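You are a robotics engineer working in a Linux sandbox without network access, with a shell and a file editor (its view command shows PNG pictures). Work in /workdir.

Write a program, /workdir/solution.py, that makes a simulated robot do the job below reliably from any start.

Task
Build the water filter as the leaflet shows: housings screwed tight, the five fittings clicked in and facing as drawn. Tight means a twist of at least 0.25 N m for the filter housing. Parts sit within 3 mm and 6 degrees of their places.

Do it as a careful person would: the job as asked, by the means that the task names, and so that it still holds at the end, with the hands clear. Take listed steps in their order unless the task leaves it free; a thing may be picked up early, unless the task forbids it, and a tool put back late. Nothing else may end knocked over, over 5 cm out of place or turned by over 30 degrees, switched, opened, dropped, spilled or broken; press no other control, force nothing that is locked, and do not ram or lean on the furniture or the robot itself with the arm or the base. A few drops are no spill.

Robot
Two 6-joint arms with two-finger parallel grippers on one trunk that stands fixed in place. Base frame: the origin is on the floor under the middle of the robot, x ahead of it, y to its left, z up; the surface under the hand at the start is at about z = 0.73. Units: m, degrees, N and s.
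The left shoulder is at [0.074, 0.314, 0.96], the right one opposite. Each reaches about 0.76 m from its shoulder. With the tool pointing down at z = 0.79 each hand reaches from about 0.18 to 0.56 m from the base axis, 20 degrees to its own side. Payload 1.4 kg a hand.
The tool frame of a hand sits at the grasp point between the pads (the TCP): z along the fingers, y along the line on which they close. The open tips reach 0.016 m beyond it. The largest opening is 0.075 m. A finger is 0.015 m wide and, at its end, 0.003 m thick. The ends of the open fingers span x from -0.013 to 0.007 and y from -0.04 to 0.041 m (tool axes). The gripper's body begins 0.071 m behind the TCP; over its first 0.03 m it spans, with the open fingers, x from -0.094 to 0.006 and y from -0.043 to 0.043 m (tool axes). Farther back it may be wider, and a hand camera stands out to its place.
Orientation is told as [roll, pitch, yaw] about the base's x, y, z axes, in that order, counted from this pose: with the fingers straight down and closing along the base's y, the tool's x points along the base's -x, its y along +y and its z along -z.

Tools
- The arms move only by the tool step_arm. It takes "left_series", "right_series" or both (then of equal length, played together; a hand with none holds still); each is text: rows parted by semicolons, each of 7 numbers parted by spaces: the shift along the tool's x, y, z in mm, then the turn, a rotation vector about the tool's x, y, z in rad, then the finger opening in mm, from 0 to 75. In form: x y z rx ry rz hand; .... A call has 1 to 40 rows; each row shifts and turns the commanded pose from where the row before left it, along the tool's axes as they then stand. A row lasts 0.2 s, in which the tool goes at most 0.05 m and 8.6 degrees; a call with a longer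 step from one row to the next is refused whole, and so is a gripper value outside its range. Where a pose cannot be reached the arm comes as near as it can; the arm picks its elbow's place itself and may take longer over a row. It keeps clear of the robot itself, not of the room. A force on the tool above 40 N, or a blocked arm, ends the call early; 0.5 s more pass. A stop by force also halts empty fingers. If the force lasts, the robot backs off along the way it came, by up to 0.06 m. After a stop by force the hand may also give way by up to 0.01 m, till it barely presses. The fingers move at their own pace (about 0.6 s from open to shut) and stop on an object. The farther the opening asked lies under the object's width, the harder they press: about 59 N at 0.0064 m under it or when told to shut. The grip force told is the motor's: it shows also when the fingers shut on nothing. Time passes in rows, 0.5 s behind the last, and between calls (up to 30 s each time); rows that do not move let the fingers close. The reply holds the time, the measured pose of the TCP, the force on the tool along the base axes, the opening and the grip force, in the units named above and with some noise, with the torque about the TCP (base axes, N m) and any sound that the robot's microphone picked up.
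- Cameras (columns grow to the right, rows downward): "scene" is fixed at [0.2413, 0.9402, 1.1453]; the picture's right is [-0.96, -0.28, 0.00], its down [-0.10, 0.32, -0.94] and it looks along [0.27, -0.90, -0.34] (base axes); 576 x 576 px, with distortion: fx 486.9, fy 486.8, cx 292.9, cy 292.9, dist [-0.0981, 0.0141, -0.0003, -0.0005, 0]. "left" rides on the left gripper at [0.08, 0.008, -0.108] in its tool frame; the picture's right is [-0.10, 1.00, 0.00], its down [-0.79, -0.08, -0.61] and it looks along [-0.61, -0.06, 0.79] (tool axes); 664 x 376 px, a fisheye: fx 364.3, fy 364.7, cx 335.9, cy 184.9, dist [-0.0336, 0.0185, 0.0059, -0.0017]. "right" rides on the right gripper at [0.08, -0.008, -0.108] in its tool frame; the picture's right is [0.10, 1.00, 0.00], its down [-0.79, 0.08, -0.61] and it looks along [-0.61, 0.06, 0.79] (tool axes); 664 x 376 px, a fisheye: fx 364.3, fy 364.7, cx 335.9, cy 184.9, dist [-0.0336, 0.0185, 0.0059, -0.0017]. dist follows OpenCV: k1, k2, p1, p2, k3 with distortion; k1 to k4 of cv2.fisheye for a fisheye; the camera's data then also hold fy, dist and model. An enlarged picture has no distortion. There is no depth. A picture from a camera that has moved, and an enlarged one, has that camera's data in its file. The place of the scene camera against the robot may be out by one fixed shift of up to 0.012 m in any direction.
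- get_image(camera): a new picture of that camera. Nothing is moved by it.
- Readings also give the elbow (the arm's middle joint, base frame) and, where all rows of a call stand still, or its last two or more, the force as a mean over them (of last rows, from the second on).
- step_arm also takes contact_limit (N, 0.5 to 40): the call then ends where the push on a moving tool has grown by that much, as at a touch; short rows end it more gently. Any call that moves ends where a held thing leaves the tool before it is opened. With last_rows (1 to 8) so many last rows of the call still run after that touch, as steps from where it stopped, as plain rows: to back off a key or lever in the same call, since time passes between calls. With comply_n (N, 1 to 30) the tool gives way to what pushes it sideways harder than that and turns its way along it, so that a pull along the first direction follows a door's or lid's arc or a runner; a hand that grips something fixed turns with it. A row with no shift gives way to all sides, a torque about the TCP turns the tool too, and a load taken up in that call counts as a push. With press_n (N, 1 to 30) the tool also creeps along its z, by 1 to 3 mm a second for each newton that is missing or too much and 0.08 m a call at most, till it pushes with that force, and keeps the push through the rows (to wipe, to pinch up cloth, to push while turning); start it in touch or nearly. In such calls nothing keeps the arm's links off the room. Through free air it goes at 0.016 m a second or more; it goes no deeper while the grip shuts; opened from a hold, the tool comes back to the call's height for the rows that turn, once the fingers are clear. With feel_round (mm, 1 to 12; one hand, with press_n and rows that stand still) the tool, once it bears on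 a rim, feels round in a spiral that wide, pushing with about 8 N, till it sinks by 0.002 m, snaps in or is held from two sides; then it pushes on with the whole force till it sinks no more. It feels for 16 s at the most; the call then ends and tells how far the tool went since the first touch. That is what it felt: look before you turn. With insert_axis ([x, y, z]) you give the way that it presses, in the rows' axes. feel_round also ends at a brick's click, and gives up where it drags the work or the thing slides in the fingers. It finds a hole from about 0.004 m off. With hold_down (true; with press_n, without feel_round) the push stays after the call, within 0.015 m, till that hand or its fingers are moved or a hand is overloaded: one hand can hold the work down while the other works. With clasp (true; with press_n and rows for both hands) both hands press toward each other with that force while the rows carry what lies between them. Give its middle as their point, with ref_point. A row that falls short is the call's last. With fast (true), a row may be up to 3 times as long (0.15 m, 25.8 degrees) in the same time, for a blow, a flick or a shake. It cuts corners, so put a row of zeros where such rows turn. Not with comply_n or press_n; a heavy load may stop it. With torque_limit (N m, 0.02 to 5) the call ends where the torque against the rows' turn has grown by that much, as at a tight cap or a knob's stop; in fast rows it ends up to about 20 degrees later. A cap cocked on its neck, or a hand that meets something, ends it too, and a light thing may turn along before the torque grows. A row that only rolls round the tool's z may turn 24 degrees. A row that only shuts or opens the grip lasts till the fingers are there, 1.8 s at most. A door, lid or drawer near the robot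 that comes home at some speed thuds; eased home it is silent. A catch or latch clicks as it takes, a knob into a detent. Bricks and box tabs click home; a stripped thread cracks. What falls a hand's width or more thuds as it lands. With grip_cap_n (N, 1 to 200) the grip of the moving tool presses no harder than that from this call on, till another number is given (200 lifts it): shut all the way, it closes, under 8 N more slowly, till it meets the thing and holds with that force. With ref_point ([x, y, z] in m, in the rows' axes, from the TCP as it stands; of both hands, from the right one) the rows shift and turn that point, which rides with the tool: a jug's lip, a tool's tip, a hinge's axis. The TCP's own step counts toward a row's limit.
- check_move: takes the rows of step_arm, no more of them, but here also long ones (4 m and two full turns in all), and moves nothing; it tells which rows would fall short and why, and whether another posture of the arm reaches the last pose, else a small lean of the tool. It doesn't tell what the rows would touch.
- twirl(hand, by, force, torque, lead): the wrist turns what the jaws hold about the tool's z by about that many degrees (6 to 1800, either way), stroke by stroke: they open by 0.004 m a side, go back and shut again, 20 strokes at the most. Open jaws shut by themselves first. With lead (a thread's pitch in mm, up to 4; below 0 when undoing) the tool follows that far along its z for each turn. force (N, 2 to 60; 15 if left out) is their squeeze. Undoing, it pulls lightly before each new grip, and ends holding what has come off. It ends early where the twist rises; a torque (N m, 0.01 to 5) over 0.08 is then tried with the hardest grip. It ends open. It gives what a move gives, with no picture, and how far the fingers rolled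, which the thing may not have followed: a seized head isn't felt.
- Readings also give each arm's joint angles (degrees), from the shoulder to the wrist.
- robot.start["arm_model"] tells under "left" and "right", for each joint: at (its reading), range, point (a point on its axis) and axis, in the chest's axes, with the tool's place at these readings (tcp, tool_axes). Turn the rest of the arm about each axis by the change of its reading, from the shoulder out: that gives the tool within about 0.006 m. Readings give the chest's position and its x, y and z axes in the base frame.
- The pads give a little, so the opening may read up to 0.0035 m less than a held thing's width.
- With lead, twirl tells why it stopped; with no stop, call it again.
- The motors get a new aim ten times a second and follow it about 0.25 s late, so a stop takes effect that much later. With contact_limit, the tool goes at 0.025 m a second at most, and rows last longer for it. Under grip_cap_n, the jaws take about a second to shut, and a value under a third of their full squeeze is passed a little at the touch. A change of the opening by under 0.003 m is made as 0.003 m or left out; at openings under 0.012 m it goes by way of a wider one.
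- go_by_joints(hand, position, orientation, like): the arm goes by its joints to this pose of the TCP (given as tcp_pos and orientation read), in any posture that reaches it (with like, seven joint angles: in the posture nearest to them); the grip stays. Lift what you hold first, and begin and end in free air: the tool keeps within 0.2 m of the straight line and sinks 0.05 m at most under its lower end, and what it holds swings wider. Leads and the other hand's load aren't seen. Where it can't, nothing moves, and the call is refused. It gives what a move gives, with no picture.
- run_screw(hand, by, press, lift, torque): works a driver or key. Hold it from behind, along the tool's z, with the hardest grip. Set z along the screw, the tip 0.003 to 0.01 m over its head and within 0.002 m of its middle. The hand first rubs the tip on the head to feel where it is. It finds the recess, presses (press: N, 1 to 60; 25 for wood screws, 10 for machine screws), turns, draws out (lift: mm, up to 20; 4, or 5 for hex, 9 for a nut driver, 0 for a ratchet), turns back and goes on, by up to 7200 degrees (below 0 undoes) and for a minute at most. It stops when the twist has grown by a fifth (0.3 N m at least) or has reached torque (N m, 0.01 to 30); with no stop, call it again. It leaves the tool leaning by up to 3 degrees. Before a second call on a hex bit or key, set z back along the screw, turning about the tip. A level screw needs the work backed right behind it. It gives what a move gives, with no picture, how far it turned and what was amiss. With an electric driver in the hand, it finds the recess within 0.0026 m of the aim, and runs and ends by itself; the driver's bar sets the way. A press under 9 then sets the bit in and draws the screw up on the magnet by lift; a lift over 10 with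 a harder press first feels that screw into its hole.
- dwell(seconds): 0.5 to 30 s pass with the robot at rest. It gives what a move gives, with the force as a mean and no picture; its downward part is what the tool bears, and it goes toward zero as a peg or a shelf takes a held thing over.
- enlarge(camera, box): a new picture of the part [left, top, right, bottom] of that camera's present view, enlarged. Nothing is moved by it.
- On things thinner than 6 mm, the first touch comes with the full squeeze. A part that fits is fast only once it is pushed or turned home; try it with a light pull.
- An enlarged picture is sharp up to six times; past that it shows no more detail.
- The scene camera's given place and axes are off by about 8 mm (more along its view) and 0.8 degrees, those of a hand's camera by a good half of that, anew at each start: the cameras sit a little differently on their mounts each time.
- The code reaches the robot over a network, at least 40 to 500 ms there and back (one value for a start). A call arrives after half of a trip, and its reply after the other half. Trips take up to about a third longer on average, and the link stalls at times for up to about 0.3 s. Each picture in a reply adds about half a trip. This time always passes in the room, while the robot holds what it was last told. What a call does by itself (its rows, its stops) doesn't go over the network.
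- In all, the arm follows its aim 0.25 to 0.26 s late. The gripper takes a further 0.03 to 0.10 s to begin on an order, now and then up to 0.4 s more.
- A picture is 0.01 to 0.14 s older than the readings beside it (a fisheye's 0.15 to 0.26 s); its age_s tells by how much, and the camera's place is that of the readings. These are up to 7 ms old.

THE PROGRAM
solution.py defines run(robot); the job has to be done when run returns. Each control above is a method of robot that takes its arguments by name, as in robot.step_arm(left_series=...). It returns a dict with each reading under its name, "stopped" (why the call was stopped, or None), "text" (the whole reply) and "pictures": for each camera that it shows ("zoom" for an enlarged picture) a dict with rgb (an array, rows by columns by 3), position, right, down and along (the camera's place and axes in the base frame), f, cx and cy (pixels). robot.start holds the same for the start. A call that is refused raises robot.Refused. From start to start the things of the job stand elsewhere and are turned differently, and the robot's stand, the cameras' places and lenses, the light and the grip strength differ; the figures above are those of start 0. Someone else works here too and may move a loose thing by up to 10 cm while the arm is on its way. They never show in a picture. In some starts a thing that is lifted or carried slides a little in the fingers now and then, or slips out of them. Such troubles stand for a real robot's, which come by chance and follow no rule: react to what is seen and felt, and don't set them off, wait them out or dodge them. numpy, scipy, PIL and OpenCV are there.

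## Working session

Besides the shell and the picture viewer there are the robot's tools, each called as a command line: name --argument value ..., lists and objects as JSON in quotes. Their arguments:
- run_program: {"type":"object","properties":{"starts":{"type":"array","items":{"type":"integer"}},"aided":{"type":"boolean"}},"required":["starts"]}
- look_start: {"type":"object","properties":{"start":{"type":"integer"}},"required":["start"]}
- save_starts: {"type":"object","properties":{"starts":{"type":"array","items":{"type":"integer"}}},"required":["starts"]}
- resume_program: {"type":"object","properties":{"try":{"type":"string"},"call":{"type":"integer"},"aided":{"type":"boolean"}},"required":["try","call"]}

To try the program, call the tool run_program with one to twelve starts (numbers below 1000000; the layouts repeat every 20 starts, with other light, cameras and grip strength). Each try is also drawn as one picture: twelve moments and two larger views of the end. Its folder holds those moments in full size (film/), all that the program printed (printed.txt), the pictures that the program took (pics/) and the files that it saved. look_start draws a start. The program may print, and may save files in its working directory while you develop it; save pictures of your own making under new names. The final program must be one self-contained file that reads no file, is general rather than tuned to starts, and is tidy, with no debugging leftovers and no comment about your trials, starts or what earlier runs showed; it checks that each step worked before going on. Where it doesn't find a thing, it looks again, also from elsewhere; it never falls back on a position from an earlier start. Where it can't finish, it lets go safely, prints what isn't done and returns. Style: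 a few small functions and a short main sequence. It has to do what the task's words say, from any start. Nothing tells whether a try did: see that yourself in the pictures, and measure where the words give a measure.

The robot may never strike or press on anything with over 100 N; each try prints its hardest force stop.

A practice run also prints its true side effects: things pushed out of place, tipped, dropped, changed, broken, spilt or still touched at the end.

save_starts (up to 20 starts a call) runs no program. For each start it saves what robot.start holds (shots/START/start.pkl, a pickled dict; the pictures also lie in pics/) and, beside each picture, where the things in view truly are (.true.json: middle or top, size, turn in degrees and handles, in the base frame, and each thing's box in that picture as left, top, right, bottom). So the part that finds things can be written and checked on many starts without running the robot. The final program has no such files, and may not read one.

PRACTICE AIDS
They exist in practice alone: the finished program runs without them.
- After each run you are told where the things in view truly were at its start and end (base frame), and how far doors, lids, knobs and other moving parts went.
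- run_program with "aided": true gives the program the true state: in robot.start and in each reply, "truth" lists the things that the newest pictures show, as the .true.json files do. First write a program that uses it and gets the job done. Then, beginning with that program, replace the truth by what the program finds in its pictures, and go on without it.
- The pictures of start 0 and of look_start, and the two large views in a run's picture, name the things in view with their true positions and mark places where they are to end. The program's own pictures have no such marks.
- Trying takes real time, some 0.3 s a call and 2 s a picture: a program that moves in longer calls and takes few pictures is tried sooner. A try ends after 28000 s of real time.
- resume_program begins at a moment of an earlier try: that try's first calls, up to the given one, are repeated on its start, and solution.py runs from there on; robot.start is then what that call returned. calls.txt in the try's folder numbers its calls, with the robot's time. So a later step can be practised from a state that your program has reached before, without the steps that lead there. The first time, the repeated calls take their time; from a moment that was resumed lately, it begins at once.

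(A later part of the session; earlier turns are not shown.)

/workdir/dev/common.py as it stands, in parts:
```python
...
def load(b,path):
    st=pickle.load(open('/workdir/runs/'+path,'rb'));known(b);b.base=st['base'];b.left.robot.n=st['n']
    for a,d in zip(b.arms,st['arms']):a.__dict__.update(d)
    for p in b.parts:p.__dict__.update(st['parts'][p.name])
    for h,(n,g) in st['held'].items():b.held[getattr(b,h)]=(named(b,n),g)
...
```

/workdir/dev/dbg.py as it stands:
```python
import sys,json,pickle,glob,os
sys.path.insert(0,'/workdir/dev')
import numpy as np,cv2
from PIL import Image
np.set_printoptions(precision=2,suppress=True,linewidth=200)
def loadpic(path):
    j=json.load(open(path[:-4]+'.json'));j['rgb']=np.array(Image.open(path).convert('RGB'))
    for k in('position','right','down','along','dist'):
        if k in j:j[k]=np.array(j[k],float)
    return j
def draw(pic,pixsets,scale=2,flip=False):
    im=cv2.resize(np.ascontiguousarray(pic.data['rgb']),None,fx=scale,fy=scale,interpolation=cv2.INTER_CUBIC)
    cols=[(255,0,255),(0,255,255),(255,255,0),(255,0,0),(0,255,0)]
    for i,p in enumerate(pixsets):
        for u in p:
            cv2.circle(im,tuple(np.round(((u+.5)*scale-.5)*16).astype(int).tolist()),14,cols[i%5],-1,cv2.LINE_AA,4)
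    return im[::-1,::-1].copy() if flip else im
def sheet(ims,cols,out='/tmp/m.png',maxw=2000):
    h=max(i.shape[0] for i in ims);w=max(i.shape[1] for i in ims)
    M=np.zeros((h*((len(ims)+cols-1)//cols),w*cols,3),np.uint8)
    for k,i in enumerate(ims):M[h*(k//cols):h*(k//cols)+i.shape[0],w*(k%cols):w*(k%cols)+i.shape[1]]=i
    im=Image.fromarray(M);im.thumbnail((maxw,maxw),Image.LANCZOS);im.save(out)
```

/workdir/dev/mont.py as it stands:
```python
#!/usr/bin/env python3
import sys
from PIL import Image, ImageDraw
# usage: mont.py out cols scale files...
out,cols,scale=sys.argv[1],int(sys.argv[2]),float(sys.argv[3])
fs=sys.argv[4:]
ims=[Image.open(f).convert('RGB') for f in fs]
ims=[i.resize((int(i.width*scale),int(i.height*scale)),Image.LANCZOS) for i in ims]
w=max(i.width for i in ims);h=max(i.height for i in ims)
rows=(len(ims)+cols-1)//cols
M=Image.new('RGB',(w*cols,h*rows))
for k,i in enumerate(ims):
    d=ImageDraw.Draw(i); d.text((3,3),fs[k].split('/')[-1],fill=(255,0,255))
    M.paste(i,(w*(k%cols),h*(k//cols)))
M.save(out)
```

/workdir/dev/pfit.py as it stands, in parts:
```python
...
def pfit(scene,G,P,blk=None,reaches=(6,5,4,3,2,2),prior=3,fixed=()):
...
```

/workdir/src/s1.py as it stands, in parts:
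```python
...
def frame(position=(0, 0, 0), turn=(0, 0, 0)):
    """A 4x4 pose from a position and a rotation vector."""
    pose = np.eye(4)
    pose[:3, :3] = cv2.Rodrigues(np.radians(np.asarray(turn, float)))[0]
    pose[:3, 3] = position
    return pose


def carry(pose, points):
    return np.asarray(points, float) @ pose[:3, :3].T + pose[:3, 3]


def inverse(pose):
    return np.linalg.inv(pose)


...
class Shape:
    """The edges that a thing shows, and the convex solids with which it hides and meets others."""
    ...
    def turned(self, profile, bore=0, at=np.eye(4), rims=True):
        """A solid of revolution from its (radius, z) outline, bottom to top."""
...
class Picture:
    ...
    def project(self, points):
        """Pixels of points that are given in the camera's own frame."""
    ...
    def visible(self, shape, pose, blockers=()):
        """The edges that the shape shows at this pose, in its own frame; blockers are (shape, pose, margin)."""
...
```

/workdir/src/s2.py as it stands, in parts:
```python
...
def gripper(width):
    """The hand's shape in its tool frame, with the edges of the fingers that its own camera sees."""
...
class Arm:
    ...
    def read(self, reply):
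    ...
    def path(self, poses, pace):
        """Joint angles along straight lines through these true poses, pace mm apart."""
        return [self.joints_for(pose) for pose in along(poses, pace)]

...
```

```bash
cd /workdir && head -95 runs/012_start4/printed.txt | cut -c1-210
```

```text
mount 0.98 [-2.4   3.81 -0.7   0.11 -0.01 -0.17]
first 0.84
SAVED 0 8
ring0 seen 0.87 base 0.93 [392.69 267.54 755.18   0.01   0.06   0.02]
  at grip [-1.48 -1.29 -0.94 -0.15  0.22 -0.04]
  width 29.9 5.0 [-1.32 -1.3  -0.95 -0.15  0.14 -0.14]
  lifted base 0.89 [ 0.67  0.02 -0.03] part 0.27 [-0.68 -0.24 -0.21 -0.34  0.89  0.21] at [395.41 266.99 792.19   0.33   0.59   0.09] ([398.0, 266.0, 793.0], -90.0, 1) 29.9
  back base 0.92 [-1.28 -1.85 -0.77] part 0.33 [-0.32  1.29  0.35 -0.15 -0.6  -0.  ] at [526.16 141.45 808.46  -0.13  -0.33 -17.84] ([528.0, 139.0, 810.0], -108.0, 1) 29.9
  hover base 0.89 [0.43 0.87 0.08] part 0.79 [-1.21 -2.3   1.86  0.5  -0.96 -0.11] at [568.38 132.82 796.33  -1.1   -1.29 -18.19] ([568.0, 133.0, 799.0], -108.0, 1) 55.1
  try [-0.57 -0.06  0.33] [-0.1, 2.0, 6.6]
  blocked base 0.78 [1.47 2.17 1.08] part 0.73 [ 1.    0.15  0.43 -0.13 -0.16  0.06] at [567.35 142.51 789.1    0.29  -0.3  -17.81] ([568.0, 143.0, 792.0], -108.0, 0) 56.7
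  try [1.29 1.82 0.29] [1.2, 0.4, 4.8]
  blocked base 0.82 [-0.77 -0.31  0.23] part 0.77 [ 0.24 -0.17 -0.59  0.41 -0.07 -0.2 ] at [566.98 141.48 789.41  -0.25  -0.08 -17.99] ([568.0, 141.0, 791.0], -108.0, 0) 56.7
  try [0.88 3.11 1.06] [0.0, 1.7, 6.6]
  blocked base 0.88 [-0.18 -0.29  0.45] part 0.75 [-0.05  0.06  0.15 -0.09 -0.18  0.04] at [567.81 142.83 789.9    0.38  -0.05 -17.8 ] ([569.0, 143.0, 792.0], -108.0, 1) 56.7
  try [0.08 2.52 0.73] [0.2, 2.3, 6.1]
  blocked base 0.89 [0.35 0.45 0.57] part 0.71 [-0.02  0.03  0.05 -0.1  -0.05  0.05] at [567.49 142.99 789.78   0.39  -0.07 -17.97] ([569.0, 143.0, 792.0], -108.0, 0) 56.7
  try [-0.06  3.19  1.05] [-0.6, 1.0, 6.1]
  blocked base 0.86 [-0.18 -0.06  0.22] part 0.71 [-0.18  0.02  0.31 -0.08 -0.27  0.04] at [567.06 143.05 789.57   0.38  -0.2  -17.71] ([568.0, 143.0, 792.0], -108.0, 0) 56.7
  down base 0.87 [0.2  0.73 0.05] part 0.75 [ 0.1  -0.01 -0.13 -0.04  0.06  0.02] at [566.92 143.09 789.63   0.29  -0.14 -17.84] ([568.0, 143.0, 792.0], -108.0, 0) 56.7
  F [-4.8, 2.6, 7.0]
  placed 0.43 [567.31 139.86 775.17  -0.78   1.55  -0.  ] ([567.0, 142.0, 787.0], -108.0, 19)
SAVED ring0 35
ring1 seen 0.81 base 0.89 [393.01 346.06 754.9   -0.01   0.03   0.05]
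  at grip [-1.08  2.37 -1.24  0.2   0.36  0.29]
  width 33.0 3.1 [-0.9   2.28 -1.2   0.19  0.29  0.22]
  lifted base 0.88 [ 0.11 -1.23  0.13] part 0.39 [-2.25 -0.57  1.28 -0.14  0.01  0.12] at [396.81 344.3  790.85   0.25   0.01  -0.25] ([397.0, 346.0, 793.0], -90.0, 0) 33.0
  back base 0.87 [-1.69 -2.23 -1.21] part 0.41 [ 0.95  1.15 -1.66  0.23  0.5  -0.21] at [525.07  57.72 811.35  -0.18   0.57 -25.09] ([528.0, 59.0, 813.0], -115.0, 0) 33.0
  hover base 0.45 [0. 0. 0.] part 0.78 [-0.44  1.88  0.56 -0.05 -0.6  -0.1 ] at [573.4   59.44 794.98   0.92  -1.49 -24.59] ([577.0, 64.0, 796.0], -114.0, 2) 56.4
  try [6.98 5.32 3.79] [0.8, 2.0, 4.9]
  blocked base 0.38 [0. 0. 0.] part 0.68 [ 0.57  0.03  0.3  -0.49  0.06  0.28] at [573.69  60.5  791.75   1.66  -1.41 -23.98] ([577.0, 64.0, 795.0], -113.0, 3) 56.7
  try [5.13 3.37 2.67] [1.3, 2.1, 4.8]
  blocked base 0.30 [0. 0. 0.] part 0.67 [ 0.01  0.01  0.01 -0.11 -0.    0.06] at [572.13  58.38 791.16   1.04  -1.17 -24.48] ([577.0, 64.0, 795.0], -114.0, 2) 56.7
  try [5.45 3.33 2.67] [1.1, 2.6, 4.9]
  blocked base 0.31 [0. 0. 0.] part 0.72 [ 0.2  -0.06 -0.28 -0.03  0.03  0.02] at [572.13  58.4  791.31   1.    -1.22 -24.23] ([577.0, 65.0, 794.0], -113.0, 2) 56.7
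  try [4.16 2.98 5.21] [1.9, 1.6, 6.8]
  blocked base 0.32 [0. 0. 0.] part 0.73 [-0.3   0.1   0.42  0.03 -0.07 -0.02] at [571.63  57.88 793.5    0.62  -0.69 -24.46] ([576.0, 64.0, 798.0], -114.0, 1) 56.7
  try [2.14 2.47 5.03] [2.4, 2.4, 8.0]
  blocked base 0.32 [0. 0. 0.] part 0.69 [-0.34 -0.08  0.54  0.04 -0.19 -0.02] at [569.61  57.16 793.23   0.19  -0.26 -24.91] ([573.0, 63.0, 798.0], -114.0, 1) 56.7
  down base 0.33 [0. 0. 0.] part 0.71 [-0.08 -0.04  0.14  0.   -0.06  0.  ] at [569.46  56.73 793.11   0.06  -0.39 -25.06] ([573.0, 63.0, 798.0], -114.0, 1) 56.7
  F [1.6, 2.7, 8.1]
  placed 0.37 [567.59  57.18 778.06   0.1   -5.65   0.27] ([574.0, 64.0, 788.0], -113.0, 21)
SAVED ring1 62
ring2 seen 0.83 base 0.82 [392.85 424.04 754.74  -0.02   0.01   0.05]
  at grip [-1.96 -1.17 -0.4  -0.5   0.31  0.05]
  width 30.700000000000003 4.1 [-0.61 -0.52  0.27 -0.36  0.02  0.07]
  lifted base 0.86 [ 0.37 -1.76  0.15] part 0.41 [-2.08  1.3   1.25 -0.19  0.21  0.05] at [397.63 424.32 792.52   0.34  -0.3   -0.12] ([398.0, 421.0, 795.0], -90.0, 1) 30.700000000000003
  back base 0.84 [-1.7  -1.54 -0.97] part 0.31 [-0.43 -0.6   0.21 -0.2   0.13  0.2 ] at [527.89 -30.9  811.06   0.33  -0.04 -31.91] ([527.0, -32.0, 813.0], -122.0, 0) 30.700000000000003
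  hover base 0.53 [ 2.1   1.6  -0.94] part 0.74 [ 1.   -1.03 -1.31  0.28 -0.63 -0.13] at [565.19 -32.29 793.21  -0.47  -0.64 -32.24] ([566.0, -31.0, 796.0], -122.0, 1) 56.2
  try [-1.27 -1.83  1.22] [-1.6, 1.2, 3.3]
  blocked base 0.40 [0. 0. 0.] part 0.71 [ 1.41 -0.24  2.23  0.14 -0.75 -0.09] at [565.72 -32.14 787.09  -0.34  -0.79 -32.45] ([568.0, -29.0, 791.0], -122.0, 1) 56.4
  try [-0.32 -1.25 -0.45] [-2.8, 1.6, 3.3]
  blocked base 0.64 [-0.22  0.83  1.48] part 0.67 [ 0.7   0.1   1.31 -0.27  0.24  0.19] at [566.65 -30.43 788.05   0.48   0.   -32.01] ([567.0, -30.0, 790.0], -122.0, 0) 56.4
  try [ 0.03 -1.98 -0.96] [-1.7, 1.7, 3.2]
  blocked base 0.63 [0.66 0.82 1.1 ] part 0.72 [ 0.27  0.09 -0.29 -0.01  1.82 -0.  ] at [567.42 -30.88 788.73   0.6    1.42 -32.24] ([568.0, -31.0, 791.0], -122.0, 2) 56.7
  try [ 0.77 -1.25 -0.62] [0.9, -0.1, 3.2]
  blocked base 0.77 [-0.04  0.3   0.95] part 0.71 [-0.17 -0.02 -0.29  0.36  1.28 -0.28] at [567.69 -30.95 789.17   0.07   1.17 -32.35] ([569.0, -32.0, 791.0], -122.0, 1) 56.7
  try [ 1.7   0.8  -0.87] [0.7, 1.5, 4.0]
  blocked base 0.75 [-0.71 -1.02  0.51] part 0.64 [ 0.24 -0.   -0.7   0.47  3.65 -0.4 ] at [567.44 -29.93 788.54   0.64   3.49 -32.2 ] ([569.0, -31.0, 790.0], -122.0, 5) 56.7
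  down base 0.76 [-0.37 -0.38 -0.76] part 0.66 [ 0.8  -0.12 -0.38  0.17  5.21 -0.15] at [567.04 -29.94 788.31   1.16   4.81 -31.91] ([569.0, -31.0, 790.0], -122.0, 5) 56.7
  F [2.4, -1.7, 2.0]
  placed 0.62 [567.17 -30.16 775.33   0.08  -1.25  -0.02] ([569.0, -31.0, 787.0], -122.0, 20)
SAVED ring2 89
sediment seen 0.71 base 0.88 [595.38 344.95 745.76   0.21   0.03  -0.02]
  at grip [ 1.06  0.26  0.98 -0.07 -0.05 -0.03]
  width 33.0 22.5 [-0.24  0.08 -1.29 -0.08  0.05 -0.07]
  lifted base 0.92 [-0.26 -0.94 -0.51] part 0.74 [-1.42  0.34 -0.46 -0.03 -1.36  0.  ] at [594.93 343.5  777.42   0.09  -0.75  -0.23] ([594.0, 343.0, 828.0], -90.0, 0) 33.0
  back base 0.82 [-0.43 -1.81  0.28] part 0.76 [ 0.06 -0.14 -0.08  0.36 -0.07 -0.19] at [527.43 142.58 819.99  -0.45   0.14 -17.74] ([528.0, 142.0, 871.0], -108.0, 1) 33.0
  hover base 0.80 [ 0.29  2.44 -1.49] part 0.77 [-0.   -0.04 -0.14  0.08 -0.1  -0.04] at [563.86 141.59 802.05  -0.06   0.32 -17.94] ([565.0, 141.0, 853.0], -108.0, 2) 33.0
  try [ 1.14  0.51 -4.35] [0.0, 0.5, 1.3]
  down base 0.80 [-0.51 -1.02  1.3 ] part 0.68 [-0.38 -0.07  0.13  0.04 -0.18 -0.02] at [567.72 139.05 775.75   0.02  -0.27 -18.05] ([568.0, 139.0, 826.0], -108.0, 1) 33.0
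  F [1.4, 0.9, 3.9]
  push 5 [566.95 139.56 775.23   0.13  -0.08 -18.13] ([568.0, 139.0, 826.0], -108.0, 1)
  push 10 [566.19 139.43 773.79   0.07   0.13 -18.16] ([568.0, 139.0, 826.0], -108.0, 1)
  push 15 [564.6  140.02 771.64   0.13   0.52 -18.08] ([568.0, 139.0, 826.0], -108.0, 1)
  placed 0.76 [565.46 140.23 774.51   0.82   2.11  -0.05] ([567.0, 140.0, 826.0], -108.0, 0)
SAVED sediment 110
carbon seen 0.83 base 0.98 [595.65 424.68 745.61   0.18  -0.2   -0.01]
  at grip [-0.83  1.62  2.03  0.03 -0.23  0.05]
  width 33.0 20.7 [-1.14  1.62  1.78  0.11 -0.13 -0.  ]
  lifted base 0.96 [0. 0. 0.] part 0.77 [-1.86  1.94 -1.68 -0.01 -2.14 -0.07] at [592.04 424.97 778.89  -0.07  -1.56  -0.  ] ([592.0, 422.0, 828.0], -90.0, 1) 33.0
  back base 0.83 [-0.61 -0.82  0.21] part 0.74 [ 0.03  0.04 -0.07 -0.03 -0.11  0.01] at [524.35  55.26 816.66   0.15   0.45 -25.16] ([526.0, 55.0, 867.0], -115.0, 3) 33.0
  hover base 0.80 [ 0.43  2.4  -1.04] part 0.76 [ 0.03  0.01 -0.07  0.01 -0.   -0.01] at [566.32  54.06 801.83   0.18   0.2  -25.11] ([567.0, 54.0, 851.0], -115.0, 2) 33.0
  try [ 0.19 -2.03 -5.21] [1.1, -0.3, 1.3]
  down base 0.78 [-0.17 -1.    2.93] part 0.71 [ 0.6  -0.14 -0.28  0.09  0.64 -0.04] at [568.47  53.61 794.04  -0.5   -0.46 -24.98] ([569.0, 54.0, 845.0], -115.0, 2) 33.0
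  F [0.5, -0.9, 9.2]
  push 5 [567.99  53.75 794.52  -0.51  -0.46 -25.05] ([569.0, 54.0, 845.0], -115.0, 2)
  push 10 [567.33  53.71 794.07  -0.57  -0.31 -25.  ] ([569.0, 54.0, 845.0], -115.0, 2)
  push 15 [565.86  54.03 791.87  -0.57   0.09 -24.96] ([569.0, 54.0, 845.0], -115.0, 2)
  placed 0.16 [563.19  52.8  775.07  -1.06   3.12  -0.07] ([577.0, 67.0, 839.0], -110.0, 19)
SAVED carbon 131
resin seen 0.78 base 0.76 [594.64 265.14 744.92   0.13  -0.16  -0.01]
  at grip [ 0.8  -1.54  1.86 -0.04 -0.18 -0.13]
  width 33.300000000000004 20.9 [ 0.41 -1.18  1.51  0.04 -0.08 -0.02]
  lifted base 0.81 [-0.29  0.63  0.05] part 0.82 [-3.11 -0.89 -0.8  -0.05 -2.33  0.07] at [590.89 264.84 777.13   0.29  -1.35  -0.07] ([591.0, 265.0, 827.0], -90.0, 1) 33.300000000000004
```

```bash
cd /workdir/runs/012_start4 && ls *.jpg | tr '\n' ' '; python3 ../../dev/mont.py /tmp/m.png 3 0.5 v*ring0*.jpg v*ring1_placed.jpg v*sediment_{seen,lifted,hover,down}.jpg v*cap0_hover.jpg
```

```text
v0010_ring0_seen.jpg v0015_ring0_lifted.jpg v0017_ring0_back.jpg v0019_ring0_hover.jpg v0021_ring0_blocked.jpg v0023_ring0_blocked.jpg v0025_ring0_blocked.jpg v0027_ring0_blocked.jpg v0029_ring0_blocked.jpg v0031_ring0_down.jpg v0035_ring0_placed.jpg v0037_ring1_seen.jpg v0042_ring1_lifted.jpg v0044_ring1_back.jpg v0046_ring1_hover.jpg v0048_ring1_blocked.jpg v0050_ring1_blocked.jpg v0052_ring1_blocked.jpg v0054_ring1_blocked.jpg v0056_ring1_blocked.jpg v0058_ring1_down.jpg v0062_ring1_placed.jpg v0064_ring2_seen.jpg v0069_ring2_lifted.jpg v0071_ring2_back.jpg v0073_ring2_hover.jpg v0075_ring2_blocked.jpg v0077_ring2_blocked.jpg v0079_ring2_blocked.jpg v0081_ring2_blocked.jpg v0083_ring2_blocked.jpg v0085_ring2_down.jpg v0089_ring2_placed.jpg v0091_sediment_seen.jpg v0096_sediment_lifted.jpg v0098_sediment_back.jpg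 v0100_sediment_hover.jpg v0103_sediment_down.jpg v0110_sediment_placed.jpg v0112_carbon_seen.jpg v0117_carbon_lifted.jpg v0119_carbon_back.jpg v0121_carbon_hover.jpg v0124_carbon_down.jpg v0131_carbon_placed.jpg v0133_resin_seen.jpg v0138_resin_lifted.jpg v0140_resin_back.jpg v0142_resin_hover.jpg v0145_resin_down.jpg v0152_resin_placed.jpg v0154_cap0_seen.jpg v0159_cap0_lifted.jpg v0161_cap0_back.jpg v0163_cap0_hover.jpg v0166_cap0_down.jpg v0173_cap0_placed.jpg v0175_cap1_seen.jpg v0180_cap1_lifted.jpg v0182_cap1_back.jpg v0184_cap1_hover.jpg v0186_cap1_blocked.jpg v0188_cap1_blocked.jpg v0191_cap1_down.jpg v0198_cap1_placed.jpg v0200_cap2_seen.jpg v0205_cap2_lifted.jpg v0207_cap2_back.jpg v0209_cap2_hover.jpg v0211_cap2_blocked.jpg v0213_cap2_blocked.jpg v0216_cap2_down.jpg v0223_cap2_placed.jpg 
```

View /tmp/m.png

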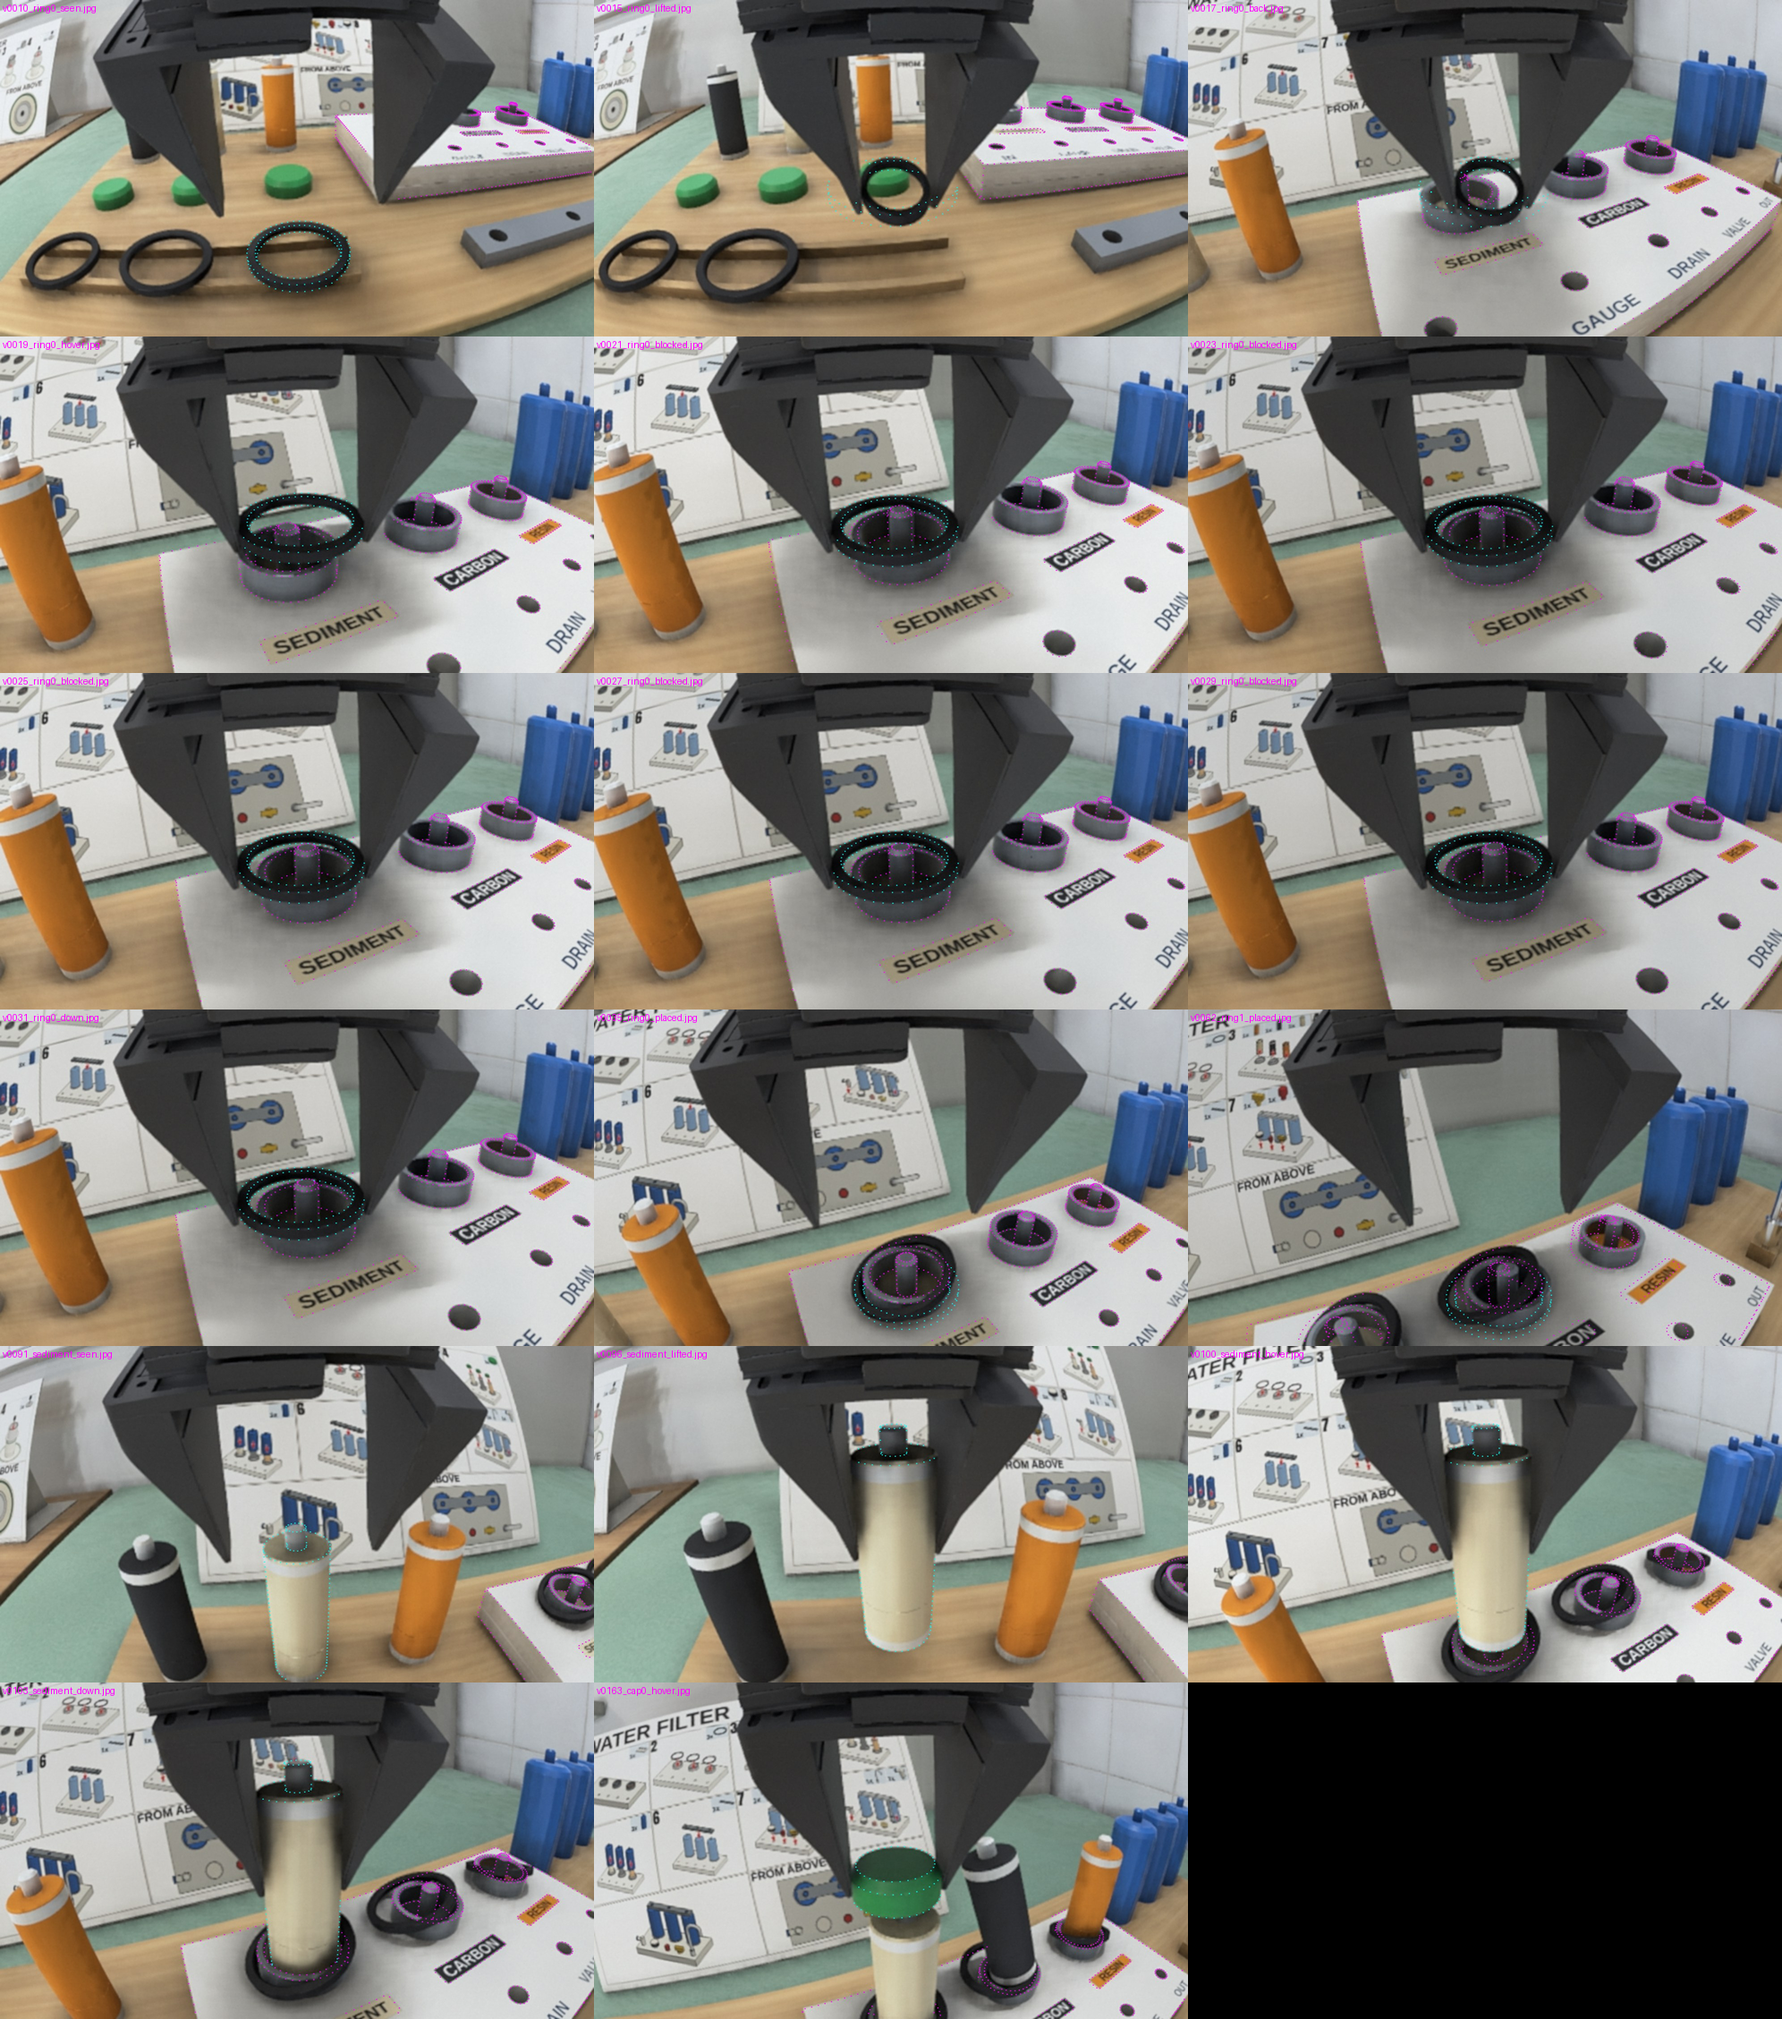

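```bash
cd /workdir
cat > /tmp/k.py <<'E'
import sys;sys.path.insert(0,'/workdir/dev')
from dbg import *
exec(open('/workdir/src/s1.py').read());exec(open('/workdir/src/s2.py').read());exec(open('/workdir/dev/pfit.py').read())
V=[v for v in pickle.load(open('/workdir/dev/cal2.pkl','rb')) if v['h']=='left' and v['pose'][1,3]>200]
P=[Picture(v['e']['pic'],v['pose']) for v in V];print(len(P))
blk=[[(gripper(round(v['e']['r']['left_width']*1000)),v['pose']@inverse(v['mount']),2)] for v in V]
G=dict(b0=5,b1=84,b2=90,h=91.5,r=17,rt=16,p=5,ph=102,ro=28.5,ri=23.6,rh=5,rz=753,rx=395,kr=20,kh=11,kt=17,kz=15)
def scene(g):
    g=type('g',(),g)
    c=Shape().turned([(g.r,0),(g.r,g.b0),(g.r,g.b1),(g.r,g.b2),(g.rt,g.h),(g.p,g.h),(g.p,g.ph)]);r=Shape().turned([(g.ro,0),(g.ro,g.rh)],g.ri);k=Shape().turned([(g.kr,0),(g.kr,g.kh),(g.kt,g.kz)])
    return [(c,frame((595,y,745))) for y in(265,345,425)]+[(r,frame((g.rx,y,g.rz))) for y in(267,345,423)]+[(k,frame((495,y,745))) for y in(265,345,425)]
G=pfit(scene,G,P,blk,(4,3,2,2));print(G)
p=P[int(np.argmin([np.linalg.norm(v['pose'][:3,3]-(440,300,960)) for v in V]))]
im=draw(p,[p.project(carry(inverse(p.pose)@q,p.visible(s,q)[:,:3])) for s,q in scene(G)[:3]],4)[:800,1100:2600];sheet([im],1)
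E
export OMP_NUM_THREADS=1; python3 /tmp/k.py
```

```text
22
{'b0': 6.3, 'b1': 84.7, 'b2': 90.9, 'h': 91.4, 'r': 17.1, 'rt': 17.1, 'p': 5.2, 'ph': 101.0, 'ro': 29.2, 'ri': 23.2, 'rh': 3.8, 'rz': 754.0, 'rx': 394.9, 'kr': 20.0, 'kh': 10.7, 'kt': 17.0, 'kz': 15.2}
```

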